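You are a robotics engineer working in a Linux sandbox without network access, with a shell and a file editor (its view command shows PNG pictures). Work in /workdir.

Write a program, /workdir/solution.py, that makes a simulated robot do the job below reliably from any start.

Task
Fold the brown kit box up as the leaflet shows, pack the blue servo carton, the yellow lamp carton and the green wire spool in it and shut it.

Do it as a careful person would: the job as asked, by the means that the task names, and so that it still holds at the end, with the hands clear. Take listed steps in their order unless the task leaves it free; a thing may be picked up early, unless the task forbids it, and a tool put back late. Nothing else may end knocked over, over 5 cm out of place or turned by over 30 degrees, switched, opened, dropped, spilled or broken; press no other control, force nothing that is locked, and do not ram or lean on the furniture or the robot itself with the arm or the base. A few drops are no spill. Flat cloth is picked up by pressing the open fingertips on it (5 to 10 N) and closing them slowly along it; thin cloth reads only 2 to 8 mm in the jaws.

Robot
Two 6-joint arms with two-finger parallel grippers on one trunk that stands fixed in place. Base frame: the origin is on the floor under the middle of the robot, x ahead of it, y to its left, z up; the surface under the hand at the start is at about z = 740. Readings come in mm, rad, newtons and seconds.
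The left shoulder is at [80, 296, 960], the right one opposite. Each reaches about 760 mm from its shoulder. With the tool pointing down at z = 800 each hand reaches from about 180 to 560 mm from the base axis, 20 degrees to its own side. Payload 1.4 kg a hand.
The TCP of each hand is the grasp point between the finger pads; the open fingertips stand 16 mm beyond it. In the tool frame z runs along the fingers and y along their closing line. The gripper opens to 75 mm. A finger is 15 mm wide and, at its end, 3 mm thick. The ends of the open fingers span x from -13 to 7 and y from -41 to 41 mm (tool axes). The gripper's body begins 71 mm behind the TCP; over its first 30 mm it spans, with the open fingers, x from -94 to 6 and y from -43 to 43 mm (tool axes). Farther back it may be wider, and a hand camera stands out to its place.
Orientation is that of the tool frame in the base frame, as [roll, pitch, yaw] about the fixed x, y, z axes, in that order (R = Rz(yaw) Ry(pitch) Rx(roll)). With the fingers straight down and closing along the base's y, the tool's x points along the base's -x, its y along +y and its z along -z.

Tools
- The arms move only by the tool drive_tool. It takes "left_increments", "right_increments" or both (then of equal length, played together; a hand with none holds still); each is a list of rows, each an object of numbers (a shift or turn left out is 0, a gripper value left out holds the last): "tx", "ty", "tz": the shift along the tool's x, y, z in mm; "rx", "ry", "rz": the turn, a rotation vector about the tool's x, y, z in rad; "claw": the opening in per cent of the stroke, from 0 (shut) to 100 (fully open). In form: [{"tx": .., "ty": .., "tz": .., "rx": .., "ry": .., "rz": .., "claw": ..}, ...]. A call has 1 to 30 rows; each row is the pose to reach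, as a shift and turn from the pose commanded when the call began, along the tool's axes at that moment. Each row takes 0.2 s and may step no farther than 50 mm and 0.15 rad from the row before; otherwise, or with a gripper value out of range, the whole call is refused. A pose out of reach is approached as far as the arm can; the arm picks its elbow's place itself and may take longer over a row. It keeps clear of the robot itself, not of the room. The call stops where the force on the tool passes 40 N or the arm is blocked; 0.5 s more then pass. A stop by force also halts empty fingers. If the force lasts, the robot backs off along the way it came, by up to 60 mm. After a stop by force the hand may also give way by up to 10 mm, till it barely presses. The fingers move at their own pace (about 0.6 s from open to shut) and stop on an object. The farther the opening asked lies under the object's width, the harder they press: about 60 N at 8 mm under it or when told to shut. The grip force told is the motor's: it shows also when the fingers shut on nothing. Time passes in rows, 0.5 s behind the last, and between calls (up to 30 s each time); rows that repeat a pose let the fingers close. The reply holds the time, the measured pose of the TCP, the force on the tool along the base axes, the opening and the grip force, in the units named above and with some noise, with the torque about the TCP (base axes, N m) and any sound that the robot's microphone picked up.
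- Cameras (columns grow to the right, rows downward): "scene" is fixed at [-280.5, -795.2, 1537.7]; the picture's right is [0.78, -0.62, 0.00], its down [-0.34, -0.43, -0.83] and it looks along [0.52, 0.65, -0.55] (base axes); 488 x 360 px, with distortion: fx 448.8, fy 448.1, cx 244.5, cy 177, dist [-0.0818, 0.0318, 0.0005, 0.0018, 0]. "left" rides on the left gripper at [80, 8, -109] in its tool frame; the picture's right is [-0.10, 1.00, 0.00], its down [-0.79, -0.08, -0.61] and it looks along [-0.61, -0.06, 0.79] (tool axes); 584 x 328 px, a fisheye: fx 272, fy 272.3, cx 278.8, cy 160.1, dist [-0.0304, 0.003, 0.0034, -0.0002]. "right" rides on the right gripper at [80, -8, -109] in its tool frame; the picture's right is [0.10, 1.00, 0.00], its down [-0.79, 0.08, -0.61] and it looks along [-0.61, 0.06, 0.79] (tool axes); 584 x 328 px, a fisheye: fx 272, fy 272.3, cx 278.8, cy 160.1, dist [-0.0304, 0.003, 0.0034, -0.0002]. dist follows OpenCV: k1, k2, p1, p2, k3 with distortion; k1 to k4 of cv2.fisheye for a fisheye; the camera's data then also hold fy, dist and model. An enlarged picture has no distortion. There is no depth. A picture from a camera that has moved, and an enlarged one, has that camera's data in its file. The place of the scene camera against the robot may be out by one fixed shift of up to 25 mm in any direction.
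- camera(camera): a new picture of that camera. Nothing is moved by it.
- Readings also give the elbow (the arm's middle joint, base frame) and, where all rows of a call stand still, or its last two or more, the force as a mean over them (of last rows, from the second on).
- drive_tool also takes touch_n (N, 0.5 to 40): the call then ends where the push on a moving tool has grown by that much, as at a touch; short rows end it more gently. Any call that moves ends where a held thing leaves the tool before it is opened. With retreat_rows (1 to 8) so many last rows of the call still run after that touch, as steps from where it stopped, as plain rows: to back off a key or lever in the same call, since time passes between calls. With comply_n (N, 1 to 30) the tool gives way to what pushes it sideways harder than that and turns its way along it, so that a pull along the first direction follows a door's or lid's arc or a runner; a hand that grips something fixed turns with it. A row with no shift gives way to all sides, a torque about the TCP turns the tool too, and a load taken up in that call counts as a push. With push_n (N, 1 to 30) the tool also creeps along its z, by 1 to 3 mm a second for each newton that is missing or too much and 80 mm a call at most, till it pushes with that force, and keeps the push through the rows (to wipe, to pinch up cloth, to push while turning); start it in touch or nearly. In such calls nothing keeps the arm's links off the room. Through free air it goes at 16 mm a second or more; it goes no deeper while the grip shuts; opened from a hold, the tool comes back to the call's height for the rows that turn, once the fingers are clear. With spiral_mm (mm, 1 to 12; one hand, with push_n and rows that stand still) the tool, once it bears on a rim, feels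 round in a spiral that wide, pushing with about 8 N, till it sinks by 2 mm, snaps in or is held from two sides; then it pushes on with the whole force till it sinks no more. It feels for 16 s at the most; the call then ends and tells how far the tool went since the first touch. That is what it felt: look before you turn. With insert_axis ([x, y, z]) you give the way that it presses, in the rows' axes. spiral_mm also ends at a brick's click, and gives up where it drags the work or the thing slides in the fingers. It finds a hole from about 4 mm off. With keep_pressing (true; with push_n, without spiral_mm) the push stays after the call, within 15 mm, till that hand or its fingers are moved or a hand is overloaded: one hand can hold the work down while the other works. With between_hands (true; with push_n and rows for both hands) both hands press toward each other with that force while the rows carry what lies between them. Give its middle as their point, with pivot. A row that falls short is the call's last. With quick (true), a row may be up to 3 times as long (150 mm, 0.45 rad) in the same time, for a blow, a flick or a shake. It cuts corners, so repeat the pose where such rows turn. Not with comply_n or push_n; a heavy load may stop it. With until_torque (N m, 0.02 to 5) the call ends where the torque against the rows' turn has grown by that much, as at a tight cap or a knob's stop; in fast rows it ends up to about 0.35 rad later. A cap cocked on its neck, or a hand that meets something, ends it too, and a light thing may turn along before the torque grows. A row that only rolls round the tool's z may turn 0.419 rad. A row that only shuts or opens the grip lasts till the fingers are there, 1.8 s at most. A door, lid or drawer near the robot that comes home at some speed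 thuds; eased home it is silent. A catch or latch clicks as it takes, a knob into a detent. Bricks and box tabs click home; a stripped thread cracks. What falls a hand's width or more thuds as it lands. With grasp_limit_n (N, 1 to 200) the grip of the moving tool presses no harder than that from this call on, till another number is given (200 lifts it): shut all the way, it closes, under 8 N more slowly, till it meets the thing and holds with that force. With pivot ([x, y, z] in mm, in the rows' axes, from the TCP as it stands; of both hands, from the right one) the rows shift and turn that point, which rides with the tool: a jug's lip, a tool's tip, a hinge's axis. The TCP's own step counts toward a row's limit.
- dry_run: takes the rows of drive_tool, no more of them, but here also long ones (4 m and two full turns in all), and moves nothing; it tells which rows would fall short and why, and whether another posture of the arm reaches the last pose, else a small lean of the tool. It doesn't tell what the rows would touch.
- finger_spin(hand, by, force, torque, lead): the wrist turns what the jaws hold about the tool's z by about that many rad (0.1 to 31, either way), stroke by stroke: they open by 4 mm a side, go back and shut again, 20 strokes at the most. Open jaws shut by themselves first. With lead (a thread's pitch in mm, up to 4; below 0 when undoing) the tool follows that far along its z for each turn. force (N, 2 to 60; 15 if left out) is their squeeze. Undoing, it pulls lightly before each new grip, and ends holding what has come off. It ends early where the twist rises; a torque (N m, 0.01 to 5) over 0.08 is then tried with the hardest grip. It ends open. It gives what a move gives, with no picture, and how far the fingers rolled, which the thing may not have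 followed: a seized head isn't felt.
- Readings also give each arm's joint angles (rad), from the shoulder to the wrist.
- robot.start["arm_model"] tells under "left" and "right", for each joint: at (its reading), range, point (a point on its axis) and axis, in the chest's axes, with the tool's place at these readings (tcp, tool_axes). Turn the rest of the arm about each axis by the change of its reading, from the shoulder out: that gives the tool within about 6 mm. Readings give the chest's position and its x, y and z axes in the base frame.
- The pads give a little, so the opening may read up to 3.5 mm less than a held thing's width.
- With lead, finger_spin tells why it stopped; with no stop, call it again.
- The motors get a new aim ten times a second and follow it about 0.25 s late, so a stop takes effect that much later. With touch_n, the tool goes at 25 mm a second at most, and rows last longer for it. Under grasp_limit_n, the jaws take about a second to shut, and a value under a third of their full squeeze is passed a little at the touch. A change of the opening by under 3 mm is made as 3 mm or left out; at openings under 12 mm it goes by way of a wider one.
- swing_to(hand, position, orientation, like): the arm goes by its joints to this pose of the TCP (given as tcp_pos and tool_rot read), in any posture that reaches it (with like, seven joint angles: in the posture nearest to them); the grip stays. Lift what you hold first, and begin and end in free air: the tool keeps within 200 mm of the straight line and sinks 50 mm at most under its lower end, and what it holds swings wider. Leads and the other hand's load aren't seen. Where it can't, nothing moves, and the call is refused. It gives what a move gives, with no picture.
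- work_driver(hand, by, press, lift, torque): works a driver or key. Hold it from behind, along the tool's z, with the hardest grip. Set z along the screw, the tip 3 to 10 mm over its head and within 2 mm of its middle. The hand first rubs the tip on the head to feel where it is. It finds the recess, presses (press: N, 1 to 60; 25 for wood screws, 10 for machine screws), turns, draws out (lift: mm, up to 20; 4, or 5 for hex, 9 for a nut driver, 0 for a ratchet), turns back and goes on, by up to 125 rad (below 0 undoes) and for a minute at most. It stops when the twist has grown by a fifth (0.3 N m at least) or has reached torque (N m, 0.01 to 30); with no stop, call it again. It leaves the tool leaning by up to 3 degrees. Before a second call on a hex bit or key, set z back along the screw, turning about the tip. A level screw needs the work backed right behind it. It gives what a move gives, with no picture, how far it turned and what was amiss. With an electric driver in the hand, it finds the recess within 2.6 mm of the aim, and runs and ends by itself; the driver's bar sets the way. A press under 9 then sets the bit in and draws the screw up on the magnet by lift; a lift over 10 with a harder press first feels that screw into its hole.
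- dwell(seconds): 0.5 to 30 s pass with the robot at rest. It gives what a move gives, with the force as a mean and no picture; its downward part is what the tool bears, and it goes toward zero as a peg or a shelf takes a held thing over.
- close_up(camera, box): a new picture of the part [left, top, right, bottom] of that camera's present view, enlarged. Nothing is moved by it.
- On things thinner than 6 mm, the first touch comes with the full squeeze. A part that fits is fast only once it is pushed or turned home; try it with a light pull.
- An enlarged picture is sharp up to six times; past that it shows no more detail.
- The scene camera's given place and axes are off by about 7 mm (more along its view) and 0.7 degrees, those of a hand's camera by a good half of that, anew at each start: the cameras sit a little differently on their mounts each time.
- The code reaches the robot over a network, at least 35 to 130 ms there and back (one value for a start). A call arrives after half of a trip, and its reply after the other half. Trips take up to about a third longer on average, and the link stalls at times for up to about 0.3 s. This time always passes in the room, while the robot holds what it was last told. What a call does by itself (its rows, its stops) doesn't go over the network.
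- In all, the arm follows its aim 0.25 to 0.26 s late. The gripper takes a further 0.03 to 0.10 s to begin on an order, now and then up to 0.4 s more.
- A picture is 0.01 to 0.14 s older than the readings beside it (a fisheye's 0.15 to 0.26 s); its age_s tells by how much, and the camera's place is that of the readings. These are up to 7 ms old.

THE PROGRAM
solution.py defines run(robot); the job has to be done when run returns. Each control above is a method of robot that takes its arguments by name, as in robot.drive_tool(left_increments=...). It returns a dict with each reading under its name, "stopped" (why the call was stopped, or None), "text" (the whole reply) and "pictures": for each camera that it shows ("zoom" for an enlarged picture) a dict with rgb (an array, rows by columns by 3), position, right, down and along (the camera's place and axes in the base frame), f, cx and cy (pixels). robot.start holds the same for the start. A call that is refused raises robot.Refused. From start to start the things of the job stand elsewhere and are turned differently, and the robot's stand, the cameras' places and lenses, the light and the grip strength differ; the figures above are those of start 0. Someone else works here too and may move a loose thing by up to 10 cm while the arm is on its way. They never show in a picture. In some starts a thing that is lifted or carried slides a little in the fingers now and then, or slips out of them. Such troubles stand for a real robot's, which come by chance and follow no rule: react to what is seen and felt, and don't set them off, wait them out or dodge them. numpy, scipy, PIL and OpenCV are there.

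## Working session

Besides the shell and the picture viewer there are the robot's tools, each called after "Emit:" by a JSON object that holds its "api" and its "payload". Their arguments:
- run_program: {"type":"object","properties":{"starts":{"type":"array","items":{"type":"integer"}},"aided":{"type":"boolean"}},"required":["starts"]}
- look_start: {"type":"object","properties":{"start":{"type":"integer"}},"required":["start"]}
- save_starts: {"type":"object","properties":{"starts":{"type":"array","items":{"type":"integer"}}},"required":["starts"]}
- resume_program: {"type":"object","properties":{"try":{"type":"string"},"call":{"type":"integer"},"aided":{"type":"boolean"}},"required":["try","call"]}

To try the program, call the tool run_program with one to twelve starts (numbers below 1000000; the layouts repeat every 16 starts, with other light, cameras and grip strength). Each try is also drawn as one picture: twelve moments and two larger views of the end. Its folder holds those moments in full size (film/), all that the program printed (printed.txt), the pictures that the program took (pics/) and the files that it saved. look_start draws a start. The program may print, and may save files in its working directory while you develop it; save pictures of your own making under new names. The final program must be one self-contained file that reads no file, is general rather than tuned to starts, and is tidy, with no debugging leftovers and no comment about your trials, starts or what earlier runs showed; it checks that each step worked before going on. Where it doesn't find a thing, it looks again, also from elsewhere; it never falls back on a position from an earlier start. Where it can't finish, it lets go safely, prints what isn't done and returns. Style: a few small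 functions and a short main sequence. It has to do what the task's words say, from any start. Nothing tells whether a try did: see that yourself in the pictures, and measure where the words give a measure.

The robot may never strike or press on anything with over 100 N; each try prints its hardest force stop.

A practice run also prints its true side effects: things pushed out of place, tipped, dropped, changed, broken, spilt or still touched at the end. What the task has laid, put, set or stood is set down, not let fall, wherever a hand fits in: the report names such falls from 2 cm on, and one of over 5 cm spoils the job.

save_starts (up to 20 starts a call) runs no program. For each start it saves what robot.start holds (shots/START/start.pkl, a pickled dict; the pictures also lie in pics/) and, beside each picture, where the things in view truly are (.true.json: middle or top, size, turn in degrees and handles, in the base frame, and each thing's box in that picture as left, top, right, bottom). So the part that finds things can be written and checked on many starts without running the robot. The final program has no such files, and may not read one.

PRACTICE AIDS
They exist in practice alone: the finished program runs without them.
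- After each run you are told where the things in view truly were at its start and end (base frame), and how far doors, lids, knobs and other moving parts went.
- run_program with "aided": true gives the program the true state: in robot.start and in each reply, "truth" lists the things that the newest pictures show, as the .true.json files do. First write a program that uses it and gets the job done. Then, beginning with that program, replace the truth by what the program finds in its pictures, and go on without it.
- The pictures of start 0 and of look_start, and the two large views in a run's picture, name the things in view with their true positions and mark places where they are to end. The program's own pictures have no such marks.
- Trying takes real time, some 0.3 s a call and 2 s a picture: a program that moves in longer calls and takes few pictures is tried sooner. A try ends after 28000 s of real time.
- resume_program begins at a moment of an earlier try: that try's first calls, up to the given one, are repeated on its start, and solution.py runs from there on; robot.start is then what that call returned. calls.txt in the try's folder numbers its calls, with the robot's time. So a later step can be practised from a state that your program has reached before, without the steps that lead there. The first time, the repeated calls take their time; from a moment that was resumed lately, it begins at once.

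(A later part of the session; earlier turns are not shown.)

```bash
cd /workdir; ls dev runs; cat dev/build.sh; cat dev/p1_geom.py dev/p2_cam.py
```

```text
dev:
an2.py
an3.py
an4.py
an5.py
an6.py
an7.py
an8.py
build.sh
cal0.pkl
lib.py
outline.pkl
p1_geom.py
p2_cam.py
p3_tmp.py
p4_hand.py
t1.py
vis0.py
x1.py
x2.py
x_common.py

runs:
002_start1
003_start1
004_start1
005_start0
006_start0
007_start0
008_start0
009_start0
010_start2
011_start2
#!/bin/bash
cd /workdir/dev; cat "$@" > ../solution.py; python3 -m py_compile ../solution.py
import cv2
import numpy as np
from numpy.linalg import inv, norm
from scipy.ndimage import map_coordinates
from scipy.spatial.transform import Rotation

TABLE_Z = 740.0
X, Y, Z = np.eye(3)


# ---------------------------------------------------------------- rigid frames

def frame(position=(0, 0, 0), rotation=None):
    T = np.eye(4)
    T[:3, 3] = position
    if rotation is not None:
        T[:3, :3] = rotation
    return T


def rot(axis, degrees):
    return Rotation.from_rotvec(np.radians(degrees) * unit(axis)).as_matrix()


def unit(v):
    return np.asarray(v, float) / (norm(v, axis=-1, keepdims=True) + 1e-12)


def exp6(v):
    return frame(v[:3], Rotation.from_rotvec(v[3:6]).as_matrix())


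def log6(T):
    return np.r_[T[:3, 3], Rotation.from_matrix(T[:3, :3]).as_rotvec()]


def apply(T, points):
    return np.asarray(points, float) @ T[:3, :3].T + T[:3, 3]


def turn_about(point, axis, degrees):
    R = rot(axis, degrees)
    return frame(point - R @ point, R)


def between(A, B, step_mm, step_rad):
    """Poses from A (left out) to B in even steps."""
    d = log6(inv(A) @ B)
    n = int(max(norm(d[:3]) / step_mm, norm(d[3:]) / step_rad)) + 1
    return [A @ exp6(d * k / n) for k in range(1, n + 1)]


# ---------------------------------------------------------------- kinematics

class Chain:
    """Forward and inverse kinematics of one arm, from the robot's own arm model."""

    JOINTS = [0, 1, 3, 4, 5, 6]
    MASSES = (0.0, 1.5, 1.0, 0.5, 0.4, 0.7)

    def __init__(self, start, side):
        model = start["arm_model"][side]
        chest = frame(start["chest position"], np.transpose(start["chest axes"]))
        self.at = np.array(model["at"])[self.JOINTS]
        self.low, self.high = np.array(model["range"])[self.JOINTS].T
        self.points = apply(chest, model["point"])[self.JOINTS]
        self.axes = unit(model["axis"])[self.JOINTS] @ chest[:3, :3].T
        self.tool = chest @ frame(model["tcp"], Rotation.from_matrix(np.transpose(model["tool_axes"])).as_matrix())
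        self.sign = np.sign(self.axes[0, 2])
        tool, p, _ = self.joints(np.array([0, 0, 0, 0, np.pi / 2, 0]))
        self.base = p[0, :2]
        self.shoulder = np.array([p[1, 0] - p[0, 0], p[1, 2]])
        self.upper, self.lower, self.link = norm(p[2] - p[1]), norm(p[3] - p[2]), p[4, 2] - p[3, 2]
        self.bend = np.arctan2(p[3, 0] - p[2, 0], p[3, 2] - p[2, 2])
        self.wrist = apply(inv(tool), p[3] + self.link * Z)

    def joints(self, q):
        """Tool pose, and a point on each joint's axis with the axis' direction."""
        T, points, axes = np.eye(4), [], []
        turns = Rotation.from_rotvec(self.axes * (q - self.at)[:, None]).as_matrix()
        for point, axis, R in zip(self.points, self.axes, turns):
            points.append(apply(T, point))
            axes.append(T[:3, :3] @ axis)
            T = T @ frame(point - R @ point, R)
        return T @ self.tool, np.array(points), np.array(axes)

    def pose(self, q):
        return self.joints(q)[0]

    def jacobian(self, q):
        T, points, axes = self.joints(q)
        return np.c_[np.cross(axes, T[:3, 3] - points), axes].T

    def gravity(self, q):
        """Rough torque of the links' weight on each joint, in N m."""
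        T, points, axes = self.joints(q)
        ends = np.vstack([points[1:], apply(T, (-44, 0, -60))])
        moments = np.cross((points + ends)[None] / 2 - points[:, None], -Z) * np.array(self.MASSES)[:, None]
        return 0.0098 * np.triu(np.einsum("jmk,jk->jm", moments, axes)).sum(1)

    def solve(self, T):
        """Joint angles for tool poses (..., 4, 4) and the room left to the nearest limit, in rad."""
        w = T[..., :3, :3] @ self.wrist + T[..., :3, 3]
        heading = np.arctan2(w[..., 1] - self.base[1], w[..., 0] - self.base[0])
        c, s = np.cos(heading), np.sin(heading)
        x, z = (np.stack([c * T[..., 0, k] + s * T[..., 1, k], c * T[..., 1, k] - s * T[..., 0, k], T[..., 2, k]], -1)
                for k in (0, 2))
        pitch = np.arctan2(z[..., 0], z[..., 2]) % (2 * np.pi)
        x0 = np.stack([np.cos(pitch), 0 * pitch, -np.sin(pitch)], -1)
        roll = np.arctan2((x * np.cross(z, x0)).sum(-1), (x * x0).sum(-1))
        r = norm(w[..., :2] - self.base, axis=-1) - self.shoulder[0] - self.link * np.sin(pitch)
        h = w[..., 2] - self.shoulder[1] - self.link * np.cos(pitch)
        cosine = (r * r + h * h - self.upper ** 2 - self.lower ** 2) / (2 * self.upper * self.lower)
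        knee = np.arccos(np.clip(cosine, -1, 1))
        lift = np.arctan2(r, h) - np.arctan2(self.lower * np.sin(knee), self.upper + self.lower * np.cos(knee))
        elbow = knee - self.bend
        q = np.stack([self.sign * heading, lift, elbow, pitch - lift - elbow,
                      np.pi / 2 - self.sign * np.arcsin(np.clip(z[..., 1], -1, 1)), self.sign * roll], -1)
        room = np.minimum(q - self.low, self.high - q).min(-1)
        return q, np.minimum(room, np.where(cosine < 1, (knee - 0.25) / 2, 0.875 - cosine))


# ---------------------------------------------------------------- pictures

def camera_pose(picture):
    axes = np.transpose([picture["right"], picture["down"], picture["along"]])
    return frame(picture["position"], Rotation.from_matrix(axes).as_matrix())


def project(picture, points):
    """Pixels of points given in the camera's frame."""
    x, y, z = np.moveaxis(points, -1, 0)
    model, k = picture.get("model"), picture.get("dist")
    if model == "fisheye":
        r = np.hypot(x, y) + 1e-9
        t = np.arctan2(r, z)
        scale = np.where(t < 1.5, t * np.polyval([*k[::-1], 1], t * t), 50.0) / r
        a, b = x * scale, y * scale
    else:
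        a, b = x / np.maximum(z, 1e-3), y / np.maximum(z, 1e-3)
        if model == "radial":
            r2 = np.minimum(a * a + b * b, 1.0)
            g = 1 + r2 * (k[0] + r2 * (k[1] + r2 * k[4]))
            a, b = (a * g + 2 * k[2] * a * b + k[3] * (r2 + 2 * a * a),
                    b * g + k[2] * (r2 + 2 * b * b) + 2 * k[3] * a * b)
    return np.stack([picture["f"] * a + picture["cx"], picture.get("fy", picture["f"]) * b + picture["cy"]], -1)


def sample(image, pixels):
    return map_coordinates(image, [pixels[..., 1], pixels[..., 0]], order=1, mode="nearest")


def inside_picture(picture, pixels, margin=2):
    height, width = picture["rgb"].shape[:2]
    return ((pixels >= margin) & (pixels <= (width - 1 - margin, height - 1 - margin))).all(-1)


def edge_normals(picture, points, along, outward):
    """Pixels of edge points (camera's frame) and the edges' outward normals in the picture."""
    pixels = project(picture, points)
    tangent = unit(project(picture, points + 0.3 * along) - pixels)
    normal = tangent[:, ::-1] * (-1, 1)
    side = ((project(picture, points + 0.3 * outward) - pixels) * normal).sum(1)
    return pixels, normal * np.where(side < 0, -1, 1)[:, None]


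def steepest_fall(image, pixels, normal, reach):
    """Where the image falls most steeply along each normal, and by how much."""
    steps = np.arange(-reach - 1.5, reach + 1.51, 0.5)
    line = pixels[:, None] + steps[:, None] * normal[:, None]
    across = normal[:, None, ::-1] * (-1, 1)
    profile = sum(sample(image, line + k * across) for k in (-1, 0, 1)) / 3
    fall = profile[:, :-4] - profile[:, 4:]
    best = np.argmax(fall[:, 1:-1], 1) + 1
    a, b, c = (fall[np.arange(len(best)), best + k] for k in (-1, 0, 1))
    shift = steps[best + 2] + 0.5 * np.clip(0.5 * (a - c) / np.minimum(a - 2 * b + c, -1e-6), -1, 1)
    return pixels + shift[:, None] * normal, b


def robust_fit(residual, x, spread, scale, rounds=4):
    """Gauss-Newton with outliers weighed down; x is counted in units of its spread, with a prior at zero."""
    for _ in range(rounds):
        r = residual(x * spread)
        J = np.transpose([(residual((x + 0.01 * e) * spread) - r) / 0.01 for e in np.eye(len(x))])
        w = 1 / (scale * (1 + (r / scale) ** 2)) ** 2
        H = J.T @ (w[:, None] * J) + np.eye(len(x))
        x = x - np.linalg.solve(H, J.T @ (w * r) + x)
    return x, H


# ---------------------------------------------------------------- the fingers in their own camera

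TIP_Z, FINGER_EDGE_X = 16.0, 6.2
FINGER_SLOPE = ((-35, -25, -15, -5, 5, 14), (-45.0, -37.85, -31.35, -24.95, -18.2, -9.8))
FINGER_THICKNESS = ((-45, -32, -20, -9, -2, 5, 14), (20.3, 14.9, 9.8, 6.0, 4.9, 3.65, 2.05))


def finger_outline(opening):
    """Points of both fingers' silhouettes in the tool frame, with the directions along and out of them."""
    half, rows = opening / 2 + 0.95, []
    for z in np.arange(13, -35, -1.5):
        x, next_x = np.interp([z, z - 1], *FINGER_SLOPE)
        rows.append([(x, half, z), (next_x - x, 0, -1), -Y])
    for z in np.arange(13, -45, -1.5):
        y, next_y = np.interp([z, z - 1], *FINGER_THICKNESS)
        rows.append([(FINGER_EDGE_X, half + y, z), (0, next_y - y, -1), Y])
    rows += [[(FINGER_EDGE_X - 0.4, half + y, TIP_Z - 0.4), Y, X + Z] for y in (1.0, 1.2, 1.4, 1.6)]
    return np.swapaxes(np.vstack([rows, np.array(rows) * (1, -1, 1)]), 0, 1)


def fit_mount(picture, mount, opening):
    """The hand camera's pose in the tool frame, from the fingers' outline; and the share of it that fits."""
    points, along, outward = finger_outline(opening)
    dark = -picture["rgb"].mean(-1)
    zoom = picture["f"] / 272
    spread, x = np.array([4, 4, 4, 0.006, 0.006, 0.006]), np.zeros(6)
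    for reach in zoom * np.array([20, 13, 8, 5, 3, 2, 1.5]):
        T = inv(mount @ exp6(x * spread))
        pixels, normal = edge_normals(picture, apply(T, points), along @ T[:3, :3].T, outward @ T[:3, :3].T)
        edges, fall = steepest_fall(dark, pixels, normal, reach)
        seen = (fall > 8) & inside_picture(picture, edges)

        def residual(v):
            return ((project(picture, apply(inv(mount @ exp6(v)), points)) - edges) * normal).sum(1)[seen]

        x, _ = robust_fit(residual, x, spread, max(0.4 * zoom, reach / 5))
    return mount @ exp6(x * spread), np.sum(abs(residual(x * spread)) < 0.6 * zoom) / len(points)
```

```bash
cd /workdir; cat dev/p3_tmp.py dev/p4_hand.py dev/x_common.py dev/x1.py dev/x2.py
```

```text
HALF=np.array([(0,322.7),(70.4,322.7),(82,283),(87.4,283),(87.4,276.2),(126.8,260.8),(126.8,180.8),(120.4,167.4),(112.4,154.4),(103.7,144.2),(95.3,138.5),(87.4,136.1),(87.4,130.3),(91.4,130.3),(91.4,78.5),(94.8,78.5),(94.8,134.2),(127.4,134.2),(137.5,114.1),(137.5,78.5),(139.5,78.5),(139.5,-78.5),(137.6,-78.5),(137.6,-117.7),(127.6,-137.8),(95.1,-137.8),(95.1,-78.5),(92.2,-78.5),(92.2,-129.5),(89,-129.5),(85.9,-182.1),(67,-182.1),(65,-185.2),(35,-185.2),(33,-182.1),(0,-182.1)])
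SLOT=np.array([(32,-72.2),(32,-76.5),(68.5,-76.5),(68.5,-72.2),(32,-72.2)])
def flat_samples(step=4):
    P=[];N=[]
    for line in (HALF,SLOT):
        for a,b in zip(line[:-1],line[1:]):
            L=np.linalg.norm(b-a); d=(b-a)/L; n=np.array([-d[1],d[0]])
            if L>=6:
                for t in np.linspace(2.5,L-2.5,max(1,int(L/step))):
                    q=a+d*t
                    for s in (1,-1):
                        P.append([s*q[0],q[1],3]); N.append([s*n[0],n[1],0])
    return np.array(P),np.array(N)
def brownness(rgb):
    f=rgb.astype('f4'); lum=f.mean(-1)
    k=min(np.percentile((f[...,0]/(f[...,2]+1))[lum>=np.percentile(lum,60)],5),1.25)
    return f[...,0]-k*f[...,2], lum
def fit_flat(p,Tc,rngs=(30,20,12,8,5,3,2,2)):
    P,N=flat_samples(); A=np.cross(N,Z); F,L=brownness(p['rgb']); zoom=p['f']/272
    spread=np.array([15,15,15,.05,.05,.05]); x=np.zeros(6)
    for rng in zoom*np.array(rngs):
        T=inv(Tc@exp6(x*spread))
        px,n=edge_normals(p,apply(T,P),A@T[:3,:3].T,N@T[:3,:3].T)
        e,fall=steepest_fall(F,px,n,rng)
        ok=(fall>8)&inside_picture(p,px)&inside_picture(p,e)&(sample(L,e+5*n)>.6*sample(L,e-3*n))
        res=lambda v: ((project(p,apply(inv(Tc@exp6(v)),P))-e)*n).sum(1)[ok]
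        x,H=robust_fit(res,x,spread,max(.4*zoom,rng/6))
    r=res(x*spread)
    return Tc@exp6(x*spread),(ok.sum(),(abs(r)<.8*zoom).sum())


# ---------------------------------------------------------------- the hands

class Trouble(Exception):
    """A step did not work and the job cannot go on."""


class Hand:
    """One arm. Poses are true poses in the base frame; the readings' errors are calibrated out."""

    FLEX = np.array([0, 0.0005, 0.002, 0.008, 0.008, 0])
    FRICTION = np.array([0.003, 0.006, 0.004, 0.003, 0.003, 0.004])

    def __init__(self, robot, side):
        self.robot, self.side, self.reply = robot, side, robot.start
        self.chain = Chain(robot.start, side)
        self.offsets = np.zeros(6)
        self.command = self.reading()
        self.goal = self.pose()
        self.lead = np.zeros(6)
        self.mount = inv(self.reading()) @ camera_pose(robot.start["pictures"][side])

    def reading(self):
        rotation = Rotation.from_euler("xyz", self.reply[self.side + "_tool_rot"])
        return frame(self.reply[self.side + "_tcp_pos"], rotation.as_matrix())

    def opening(self):
        return self.reply[self.side + "_gripper_width"]

    def joint_error(self, q):
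        return self.offsets + self.FLEX * self.chain.gravity(q)

    def pose(self, reading=None):
        reading = self.reading() if reading is None else reading
        q = self.chain.solve(reading)[0]
        return self.chain.pose(q + self.joint_error(q)) @ inv(self.chain.pose(q)) @ reading

    def command_for(self, pose, lead):
        q = self.chain.solve(pose)[0]
        return self.chain.pose(q - self.joint_error(q - self.offsets) + lead) @ inv(self.chain.pose(q)) @ pose

    def swing(self, pose):
        """Go through free air by the joints; this also makes the commanded pose known."""
        self.goal, self.lead = pose, np.zeros(6)
        self.command = self.command_for(pose, self.lead)
        self.reply = self.robot.swing_to(hand=self.side, position=self.command[:3, 3].tolist(),
                                         orientation=Rotation.from_matrix(self.command[:3, :3]).as_euler("xyz").tolist())

    def commands(self, poses):
        """Commands for a path; each joint is led by what its friction holds it back."""
        result, q = [], self.chain.solve(self.goal)[0]
        for pose in poses:
            next_q = self.chain.solve(pose)[0]
            self.lead = np.clip(self.lead + 2 * (next_q - q), -self.FRICTION, self.FRICTION)
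            result.append(self.command_for(pose, self.lead))
            self.goal, q = pose, next_q
        return result

    def rows(self, commands, claws):
        rows = [dict(zip(("tx", "ty", "tz", "rx", "ry", "rz"), log6(inv(self.command) @ c).tolist())) for c in commands]
        for row, claw in zip(rows, claws):
            if claw is not None:
                row["claw"] = float(np.clip(claw / 0.75, 0, 100))
        self.command = commands[-1]
        return {self.side + "_increments": rows}

    def move(self, *waypoints, step=20.0, opening=None, **options):
        poses = []
        for target in waypoints:
            poses += between(poses[-1] if poses else self.goal, target, step, min(0.12, step * 0.01))
        commands = self.commands(poses)
        for k in range(0, len(commands), 30):
            part = commands[k:k + 30]
            self.reply = self.robot.drive_tool(**self.rows(part, [opening] * len(part)), **options)
            if self.reply["stopped"]:
                self.command, self.goal = self.reading(), self.pose()
                return False
        return True

    def look(self):
        self.reply = self.robot.dwell(seconds=0.5)
        return self.robot.camera(camera=self.side)["pictures"][self.side]

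import pickle, time
np.set_printoptions(precision=2,suppress=True,linewidth=200)
LOG=[]
def truth_box(r):
    b=[t for t in r['truth'] if t['name']=='brown kit box'][0]
    return frame([b['centre'][0],b['centre'][1],740],rot(Z,b['yaw']))
def angles(r):
    return {t['name'][14:]:t['now'] for t in r.get('truth',[]) if 'moves' in t and abs(t['now'])>0.5}
def tool(z,x):
    z=unit(z); x=unit(x-np.dot(x,z)*z); return np.c_[x,np.cross(z,x),z]
def radial_pose(h,p,tilt,roll):
    a=unit(np.r_[p[:2]-h.chain.base,0]); z=np.sin(np.radians(tilt))*a-np.cos(np.radians(tilt))*Z
    return frame(p,tool(z,-a)@rot(Z,roll))
def park(h):
    s=-h.chain.sign
    h.swing(radial_pose(h,np.array([300,s*330,980.]),0,0))
def cal_views(h,B,n=6):
    rng=np.random.default_rng(1); P=apply(B,flat_samples()[0]); pic=h.robot.start['pictures'][h.side]; C=[]
    for k in range(600):
        p=apply(B,rng.uniform((-60,-120,90),(160,200,200)))
        T=radial_pose(h,p,rng.uniform(-15,45),0); T[:3,:3]=rot(rng.normal(size=3),rng.uniform(0,30))@T[:3,:3]@rot(Z,rng.uniform(-100,100))
        q,room=h.chain.solve(T)
        if room<.15 or (T@h.mount)[2,3]<TABLE_Z+120: continue
        u=project(pic,apply(inv(T@h.mount),P)); vis=(abs(u[:,0]-280)<250)&(u[:,1]>5)&(u[:,1]<200)
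        if vis.mean()>.5 and u[vis].std(0).min()>45: C.append((T,np.diag([1,1,1,300,300,300])@h.chain.jacobian(q),q))
    H=np.eye(6)*1e3; out=[]
    for k in range(n):
        i=int(np.argmax([min([norm(q-o) for _,o in out]+[9])+(1/(1+norm(q-[.6,.8,1.2,.9,1.57,.3])) if not out else 0) for T,J,q in C]))
        out.append((C[i][0],C[i][2]))
    out.sort(key=lambda e:e[1][5]); print('views',len(C))
    return [T for T,q in out]
def calibrate(hands,B):
    from scipy.optimize import least_squares
    obs=[]
    for h in hands:
        for o in hands:
            if o is not h: park(o)
        first=True
        for T in cal_views(h,B):
            h.swing(T); pic=h.look()
            if first:
                z=h.robot.close_up(camera=h.side,box=[170,90,380,300])['pictures']['zoom']
                m0=h.mount; h.mount,share=fit_mount(z,h.mount,h.opening()); first=False
                print('mount',h.side,log6(inv(m0)@h.mount),share,log6(inv(m0)@fit_mount(pic,m0,h.opening())[0])); LOG.append(('finger',h.side,h.reply,z))
            Tc,info=fit_flat(pic,inv(B)@h.pose()@h.mount)
            LOG.append(('cal',h.side,h.reply,pic))
            if info[1]>110 and info[1]>.7*info[0]: obs.append((h,h.reading(),Tc@inv(h.mount)))
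            else: print('bad fit',info)
    def res(x):
        for k,h in enumerate(hands): h.offsets=x[6*k:6*k+6]
        Bx=B@exp6(np.r_[x[12:14],0,0,0,x[14]])
        return np.r_[np.concatenate([log6(inv(h.pose(r))@Bx@T)*[1,1,1,300,300,300] for h,r,T in obs]),x[:12]/0.03,x[12:14]/30]
    s=least_squares(res,np.zeros(15),x_scale=[.01]*12+[1,1,.01]); res(s.x)
    print('offsets',np.degrees(s.x[:12]),'box',s.x[12:],'rms',s.fun[:-14].reshape(-1,6).std(0))
    for h in hands: h.goal=h.pose()
    return B@exp6(np.r_[s.x[12:14],0,0,0,s.x[14]])
def save_state(hands,B,name='state.pkl'):
    pickle.dump(([{k:v for k,v in h.__dict__.items() if k not in('robot','chain')} for h in hands],B,[h.chain.__dict__ for h in hands]),open(name,'wb'))
def load_state(robot,path):
    ds,B,cs=pickle.load(open(path,'rb')); hands=[]
    for d,c in zip(ds,cs):
        h=Hand.__new__(Hand); h.__dict__.update(d); h.robot=robot; h.chain=Chain.__new__(Chain); h.chain.__dict__.update(c); hands.append(h)
    return hands,B
def run(robot):
    try: main(robot)
    finally: pickle.dump(LOG,open('log.pkl','wb'))

def refit(h,B,rngs=(12,8,5,3,2,2)):
    pic=h.look(); Tc,info=fit_flat(pic,inv(B)@h.pose()@h.mount,rngs); Bn=h.pose()@h.mount@inv(Tc)
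    LOG.append(('look',h.side,h.reply,pic,Bn))
    print('  refit',h.side,log6(inv(B)@Bn)*[1,1,1,57,57,57],[int(i) for i in info]); return Bn
def zoom_at(robot,cam,p,size,pic=None):
    pic=pic or robot.start['pictures'].get(cam)
    u=project(pic,apply(inv(camera_pose(pic)),p)); H,W=pic['rgb'].shape[:2]
    a=size/2; b=a*(H/W if cam=='scene' else 1); u=np.clip(u,[a,b],[W-a-1,H-b-1])
    return robot.close_up(camera=cam,box=[int(u[0]-a),int(u[1]-b),int(u[0]+a),int(u[1]+b)])
def spectate(h,p,dist=230,elev=25,azs=None):
    """put the hand's camera so that it looks at p"""
    best=None
    for az in (azs or [0]):
        d=np.cos(np.radians(elev))*(rot(Z,az)@unit(np.r_[p[:2]-h.chain.base,0]))-np.sin(np.radians(elev))*Z
        for roll in (0,60,-60,90,-90):
            Rc=tool(d,np.cross(d,Z)*-1)@rot(Z,roll)@rot(X,-15)
            T=frame(p-dist*d,Rc)@inv(h.mount); room=h.chain.solve(T)[1]
            if room>.05 and T[2,3]>810 and (best is None): best=T
    h.swing(best); return h.look()
def tipinfo(h,B,pt):
    return apply(inv(B)@h.pose(),pt)
def at(B,p,Rt,tip):
    return B@frame(np.asarray(p,float)-Rt@np.asarray(tip,float),Rt)
def lean(d,deg):
    return np.sin(np.radians(deg))*unit(d)-np.cos(np.radians(deg))*Z
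def resume(robot,path):
    hands,B=load_state(robot,path)
    robot.start['pictures']={**pickle.load(open(path.rsplit('/',1)[0]+'/start.pkl','rb'))['pictures']} if False else robot.start.get('pictures',{})
    return hands,B
def scene_pic(robot):
    robot.start['pictures']['scene']=robot.camera(camera='scene')['pictures']['scene']
def main(robot):
    L,R=hands=[Hand(robot,s) for s in ('left','right')]
    B=calibrate(hands,truth_box(robot.start))
    park(L); R.move(R.goal,opening=75)
    save_state(hands,B); print('calibrated',robot.dwell(seconds=.5)['clock'])
    def pose(xin,z,alpha,w):
        Rt=rot(Y,-alpha)@tool(-Z,Y)      # tool y = +X ... 
        sgn=np.sign((tool(-Z,Y)[:,1])@X)
        tip=np.array([0,-sgn*(w/2+1.5),16])
        return B@frame(np.array([xin,0,z])-Rt@tip,Rt),tip
    T,tip=pose(66,30,-2,75); R.swing(T); B=refit(R,B)
    def show(tag,w):
        sg=np.sign(tip[1]); print(tag,'in',tipinfo(R,B,[0,sg*(R.opening()/2+1.5),16]),'out',tipinfo(R,B,[0,-sg*(R.opening()/2),16]),'w',R.opening(),R.reply['right_gripper_force'],R.reply['right_force'],R.reply['stopped'],angles(R.reply))
    R.move(pose(65,6,-3,75)[0],step=6); show('down',75)
    R.move(pose(65,-20,-3,75)[0],step=6); show('press',75)
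    zoom_at(robot,'scene',apply(B,[110,0,20]),90)
    for xin,alpha,w in ((67,-3,69),(69,0,67),(71,4,65),(74,10,62),(78,20,57),(82,30,52),(86,40,45),(88,45,36),(88,40,25),(88,30,14),(88,20,6)):
        R.move(pose(xin,-20,alpha,w)[0],step=4,opening=w); show((xin,alpha,w),w)
        if alpha in(4,10,30,45): zoom_at(robot,'scene',apply(B,[110,0,20]),90)
    zoom_at(robot,'scene',apply(B,[110,0,20]),90)
    R.move(R.goal,R.goal,opening=50); show('open',50)
    R.move(frame([0,0,100])@R.goal); show('up',50)
    for k in range(3): print(angles(robot.dwell(seconds=5)))
def main(robot):
    (L,R),B=load_state(robot,'/workdir/runs/010_start2/state.pkl'); scene_pic(robot)
    Rl=tool(lean([0,1,0],35),-Y)
    T=at(B,[50,-50,40],Rl,[6,0,16]); print(L.chain.solve(T)); L.swing(T); L.move(T,opening=0); BL=refit(L,B)
    L.move(at(BL,[50,-50,5],Rl,[6,0,16])); L.move(at(BL,[50,-50,-30],Rl,[6,0,16])); print(L.reply['left_force'])
    for beta,push in ((12,10),(30,10)):
        Rt=rot(Y,beta)@tool(-Z,Y); sg=np.sign(Rt[:,1]@X); tip=[0,sg*37.5,16]
        T=at(B,[145,40,30],Rt,tip); print(R.chain.solve(T)); R.move(T); BR=refit(R,B)
        def show(tag): print(tag,tipinfo(R,BR,tip),R.reply['right_force'],R.reply['stopped'],angles(R.reply))
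        R.move(at(BR,[143,40,-2],Rt,tip),step=6); show('down')
        R.move(at(BR,[139.5-push,40,-2],Rt,tip),step=3); show('push')
        zoom_at(robot,'scene',apply(B,[130,40,10]),80)
        r=48-push
        for th in ((3,6,9,12),(15,18,21,24),(28,32,36,40),(45,50,55,60)):
            R.move(*[at(BR,[91.5+r*np.cos(np.radians(t)),40,r*np.sin(np.radians(t))],Rt,tip) for t in th]); show(th)
            if th[0]<20: zoom_at(robot,'scene',apply(B,[130,40,10]),80)
        R.move(at(BR,[160,40,50],Rt,tip)); show('away')
        print(angles(robot.dwell(seconds=5)))
        if angles(R.reply): break
```

```bash
cd /workdir; ls start0/pics shots/2 shots/2/pics runs/010_start2 runs/010_start2/* | head -100; cat runs/010_start2/printed.txt | head -60; python3 -c "
import pickle;s=pickle.load(open('shots/2/start.pkl','rb'));print(s.keys());print(s['text'][:3000])"
```

```text
runs/010_start2/calls.txt
runs/010_start2/film.png
runs/010_start2/log.pkl
runs/010_start2/printed.txt
runs/010_start2/solution.py
runs/010_start2/state.pkl

runs/010_start2:
calls.txt
film
film.png
log.pkl
pics
printed.txt
solution.py
state.pkl

runs/010_start2/film:
00_0s.png
01_7s.png
02_17s.png
03_23s.png
04_34s.png
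05_41s.png
06_51s.png
07_57s.png
08_68s.png
09_73s.png
10_85s.png
11_85s.png

runs/010_start2/pics:
000_left.json
000_left.png
000_right.json
000_right.png
000_scene.json
000_scene.png
004_left.json
004_left.png
005_zoom.json
005_zoom.png
009_left.json
009_left.png
012_left.json
012_left.png
016_left.json
016_left.png
019_left.json
019_left.png
023_left.json
023_left.png
028_right.json
028_right.png
029_zoom.json
029_zoom.png
032_right.json
032_right.png
036_right.json
036_right.png
039_right.json
039_right.png
043_right.json
043_right.png
046_right.json
046_right.png
054_right.json
054_right.png
057_zoom.json
057_zoom.png
062_zoom.json
062_zoom.png
064_zoom.json
064_zoom.png
068_zoom.json
068_zoom.png
071_zoom.json
071_zoom.png
075_zoom.json
075_zoom.png
077_zoom.json
077_zoom.png

shots/2:
pics
start.pkl

shots/2/pics:
000_left.json
000_left.png
000_left.true.json
000_right.json
000_right.png
000_right.true.json
000_scene.json
000_scene.png
000_scene.true.json

start0/pics:
000_left.json
views 93
mount left [ 2.82  0.78 -4.26  0.    0.   -0.  ] 0.8133333333333334 [ 2.94  0.83 -3.93  0.    0.01 -0.01]
views 149
mount right [ 1.17  0.65 -1.92  0.   -0.   -0.01] 0.82 [ 0.97  0.87 -1.66  0.   -0.   -0.  ]
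offsets [ 1.83 -0.29 -0.55 -1.57 -0.2  -1.88 -1.2  -0.75  0.55  1.69  0.7  -1.92] box [11.68  8.46 -0.04] rms [0.8  0.64 0.9  1.81 1.22 0.76]
calibrated 42.6
  refit right [-0.63  0.06  1.85 -0.24  0.25  0.12] [184, 180]
down in [66.15  0.91  5.5 ] out [142.45   0.94   1.71] w 74.9 0.2 [0.7, 0.0, 0.3] None {}
press in [65.86  0.82  1.79] out [142.17   0.72  -1.78] w 74.9 0.1 [-3.8, 0.3, 23.9] None {}
(67, -3, 69) in [70.77  0.8   0.96] out [141.23   1.12  -1.48] w 69.0 0.1 [-8.4, -0.2, 23.4] None {}
(69, 0, 67) in [71.37  0.57  0.59] out [140.57   0.91   0.57] w 67.7 9.4 [-8.3, -2.5, 19.7] None {'right side': 2.8}
(71, 4, 65) in [71.5   0.45  0.6 ] out [140.14   0.85   5.33] w 67.3 8.0 [-6.3, -0.2, 16.9] None {'right side': 8.5}
(74, 10, 62) in [73.59  0.25  0.59] out [136.17   0.11  11.36] w 62.0 0.0 [-3.2, 1.2, 14.2] None {}
(78, 20, 57) in [74.58  0.1   0.87] out [129.56  -0.02  20.27] w 56.8 0.1 [-1.4, 0.4, 10.7] None {}
(82, 30, 52) in [76.49  0.33  0.96] out [122.36   0.15  26.9 ] w 51.2 0.0 [-2.0, 0.4, 10.4] None {}
(86, 40, 45) in [78.55 -0.11  1.14] out [114.92  -0.32  30.43] w 45.2 0.1 [0.5, 1.2, 7.6] None {}
(88, 45, 36) in [79.43 -0.33  0.68] out [106.05  -1.79  24.57] w 34.3 0.1 [-12.4, -6.2, 18.1] None {}
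(88, 40, 25) in [88.59  0.06  1.98] out [108.68  -0.45  19.41] w 25.1 0.1 [5.0, 2.1, 7.4] None {}
(88, 30, 14) in [92.46  2.02  1.79] out [105.58   1.71   9.85] w 13.9 0.1 [0.3, 0.5, 9.2] None {}
(88, 20, 6) in [93.6   0.21  1.5 ] out [99.93  0.13  3.98] w 5.3 0.0 [3.0, 2.4, 9.4] None {}
open in [92.26  2.57  0.89] out [138.13   1.16  22.44] w 49.2 0.1 [-3.6, 1.4, 11.8] None {}
up in [68.41 -2.98 72.38] out [116.91  -3.19  90.31] w 50.2 0.0 [3.3, 1.4, -1.0] None {}
{}
{}
{}
dict_keys(['stopped', 'text', 'clock', 'left_tcp_pos', 'left_tool_rot', 'left_force', 'left_torque', 'left_gripper_width', 'left_gripper_force', 'left_joint angles', 'left_elbow', 'right_tcp_pos', 'right_tool_rot', 'right_force', 'right_torque', 'right_gripper_width', 'right_gripper_force', 'right_joint angles', 'right_elbow', 'chest position', 'chest axes', 'pictures', 'arm_model'])
clock: 0.0
left_tcp_pos: [353.1, 230.9, 992.8]
left_tool_rot: [3.137, -0.002, 3.14]
left_force: [-0.6, -0.1, 0.2]
left_torque: [0.04, -0.02, 0.0]
left_gripper_width: 74.9
left_gripper_force: 0.0
left_joint angles: [0.204, 0.281, 0.0, 1.454, 1.41, 1.576, 0.204]
left_elbow: [151.0, 280.8, 1214.1]
right_tcp_pos: [266.5, -61.8, 992.3]
right_tool_rot: [3.141, 0.004, -3.138]
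right_force: [-1.2, -0.6, 0.9]
right_torque: [0.01, 0.0, -0.01]
right_gripper_width: 74.9
right_gripper_force: 0.1
right_joint angles: [0.761, 0.283, 0.0, 1.452, 1.403, 1.574, 0.759]
right_elbow: [128.0, -235.1, 1214.0]
chest position: [0.0, -0.0, 960.0]
chest axes: [[1.0, -0.0002, 0.0], [0.0002, 1.0, 0.0], [0.0, 0.0, 1.0]]
```

View /workdir/start0/pics/000_scene.png

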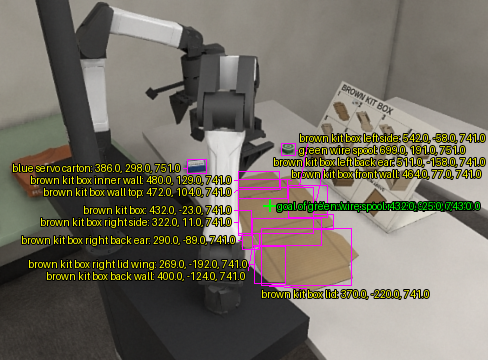

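```bash
cd /workdir; ls v runs/00[2-5]*/pics | head -80; cat shots/2/pics/000_scene.true.json | head -c 4000; cat runs/010_start2/calls.txt | head -70 | cut -c1-120
```

```text
runs/002_start1/pics:
000_left.json
000_left.png
000_right.json
000_right.png
000_scene.json
000_scene.png
001_zoom.json
001_zoom.png
002_zoom.json
002_zoom.png
003_zoom.json
003_zoom.png
004_zoom.json
004_zoom.png
005_zoom.json
005_zoom.png
006_zoom.json
006_zoom.png

runs/003_start1/pics:
000_left.json
000_left.png
000_right.json
000_right.png
000_scene.json
000_scene.png
002_right.json
002_right.png
003_scene.json
003_scene.png
004_zoom.json
004_zoom.png
005_zoom.json
005_zoom.png
006_zoom.json
006_zoom.png
007_zoom.json
007_zoom.png
008_zoom.json
008_zoom.png
009_zoom.json
009_zoom.png
010_zoom.json
010_zoom.png
011_zoom.json
011_zoom.png
012_zoom.json
012_zoom.png
013_zoom.json
013_zoom.png
014_zoom.json
014_zoom.png
015_zoom.json
015_zoom.png

runs/004_start1/pics:
000_left.json
000_left.png
000_right.json
000_right.png
000_scene.json
000_scene.png
003_zoom.json
003_zoom.png
005_zoom.json
005_zoom.png
006_zoom.json
006_zoom.png
007_zoom.json
007_zoom.png
008_zoom.json
008_zoom.png
009_zoom.json
009_zoom.png
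010_zoom.json
010_zoom.png
011_zoom.json
011_zoom.png
016_right.json
{"time_s": 0.0, "things": [{"name": "brown kit box", "centre": [414.0, -106.0, 741.0], "size": [183.0, 163.0, 3.0], "yaw": -162.0, "tilt": 0, "foot_top_z": [740.0, 743.0], "box": [142, 170, 250, 256]}, {"name": "blue servo carton", "centre": [397.0, 198.0, 751.0], "size": [60.0, 42.0, 22.0], "yaw": -97.0, "tilt": 0, "foot_top_z": [740.0, 762.0], "box": [102, 132, 115, 155]}, {"name": "brown kit box inside", "top": [414.0, -108.0, 743.0], "size": [156.0, 126.0], "yaw": -162.0}, {"name": "yellow lamp carton", "centre": [583.0, 174.0, 750.0], "size": [70.0, 36.0, 20.0], "yaw": 151.0, "tilt": 0, "foot_top_z": [740.0, 760.0], "box": [165, 106, 193, 124]}, {"name": "green wire spool", "centre": [484.0, 276.0, 751.0], "size": [46.0, 45.0, 22.0], "yaw": 77.0, "tilt": 0, "foot_top_z": [740.0, 762.0]}, {"name": "brown kit box right front ear", "centre": [271.0, -38.0, 741.0], "handles": [[268.0, -15.0, 741.0]], "moves": "turns", "axis": [0.95, 0.3, 0.0], "pivot": [279.0, -67.0, 741.0], "now": -0.0, "shut_open": [90.0, 0.0], "box": [110, 215, 142, 240]}, {"name": "brown kit box right side", "centre": [303.0, -141.0, 741.0], "moves": "turns", "axis": [-0.3, 0.95, 0.0], "pivot": [326.0, -134.0, 741.0], "now": 0.0, "shut_open": [90.0, 0.0], "box": [129, 224, 205, 274]}, {"name": "brown kit box front wall", "centre": [382.0, -5.0, 741.0], "moves": "turns", "axis": [0.95, 0.3, 0.0], "pivot": [389.0, -28.0, 741.0], "now": -0.0, "shut_open": [90.0, 0.0], "box": [123, 163, 188, 225]}, {"name": "brown kit box wall top", "centre": [374.0, 21.0, 741.0], "moves": "turns", "axis": [0.95, 0.3, 0.0], "pivot": [375.0, 17.0, 741.0], "now": -0.0, "shut_open": [90.0, 0.0], "box": [123, 163, 171, 214]}, {"name": "brown kit box inner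 wall", "centre": [366.0, 47.0, 741.0], "handles": [[361.0, 61.0, 741.0]], "moves": "turns", "axis": [0.95, 0.3, 0.0], "pivot": [373.0, 24.0, 741.0], "now": 0.0, "shut_open": [90.0, 0.0], "box": [107, 157, 169, 214]}, {"name": "brown kit box right back ear", "centre": [335.0, -241.0, 741.0], "handles": [[346.0, -259.0, 741.0]], "moves": "turns", "axis": [-0.95, -0.3, 0.0], "pivot": [326.0, -216.0, 741.0], "now": 0.0, "shut_open": [90.0, 0.0], "box": [194, 256, 228, 280]}, {"name": "brown kit box back wall", "centre": [446.0, -207.0, 741.0], "moves": "turns", "axis": [-0.95, -0.3, 0.0], "pivot": [438.0, -184.0, 741.0], "now": -0.0, "shut_open": [90.0, 0.0], "box": [206, 196, 268, 266]}, {"name": "brown kit box left front ear", "centre": [492.0, 31.0, 741.0], "handles": [[475.0, 50.0, 741.0]], "moves": "turns", "axis": [0.95, 0.3, 0.0], "pivot": [501.0, 3.0, 741.0], "now": -0.0, "shut_open": [90.0, 0.0], "box": [170, 153, 200, 170]}, {"name": "brown kit box left side", "centre": [524.0, -71.0, 741.0], "moves": "turns", "axis": [0.3, -0.95, 0.0], "pivot": [501.0, -79.0, 741.0], "now": 0.0, "shut_open": [90.0, 0.0], "box": [190, 158, 257, 195]}, {"name": "brown kit box right lid wing", "centre": [376.0, -338.0, 741.0], "handles": [[367.0, -352.0, 741.0]], "moves": "turns", "axis": [-0.3, 0.95, 0.0], "pivot": [393.0, -329.0, 741.0], "now": 0.0, "shut_open": [90.0, 0.0], "box": [230, 264, 296, 309]}, {"name": "brown kit box left back ear", "centre": [556.0, -172.0, 741.0], "handles": [[552.0, -194.0, 741.0]], "moves": "turns", "axis": [-0.95, -0.3, 0.0], "pivot": [548.0, -146.0, 741.0], "now": 0.0, "shut_open": [90.0, 0.0], "box": [249, 181, 277, 203]}]}1 1.4 s swing_to
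2 3.2 s swing_to
3 4.3 s dwell
4 4.4 s camera
5 4.5 s close_up
6 6.5 s swing_to
7 7.6 s dwell
8 7.7 s camera
9 9.1 s swing_to
10 10.2 s dwell
11 10.3 s camera
12 11.6 s swing_to
13 12.7 s dwell
14 12.8 s camera
15 14.4 s swing_to
16 15.5 s dwell
17 15.6 s camera
18 17.2 s swing_to
19 18.2 s dwell
20 18.4 s camera
21 20.0 s swing_to
22 22.0 s swing_to
23 23.1 s dwell
24 23.2 s camera
25 23.3 s close_up
26 25.3 s swing_to
27 26.4 s dwell
28 26.5 s camera
29 28.1 s swing_to
30 29.2 s dwell
31 29.3 s camera
32 31.0 s swing_to
33 32.1 s dwell
34 32.2 s camera
35 33.7 s swing_to
36 34.8 s dwell
37 34.9 s camera
38 36.4 s swing_to
39 37.5 s dwell
40 37.6 s camera
41 40.7 s swing_to
42 41.5 s drive_tool
43 42.6 s dwell
44 44.5 s swing_to
45 45.8 s dwell
46 45.9 s camera
47 47.4 s drive_tool
48 49.1 s drive_tool
49 49.2 s close_up
50 50.0 s drive_tool
51 51.0 s drive_tool
52 52.0 s drive_tool
53 52.1 s close_up
54 53.3 s drive_tool
55 53.4 s close_up
56 55.1 s drive_tool
57 56.8 s drive_tool
58 56.9 s close_up
59 58.5 s drive_tool
60 59.7 s drive_tool
61 59.8 s close_up
62 61.1 s drive_tool
63 62.7 s drive_tool
64 62.8 s close_up
65 64.5 s drive_tool
66 64.7 s close_up
67 65.9 s drive_tool
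68 67.7 s drive_tool
69 73.3 s dwell
70 78.9 s dwell
```

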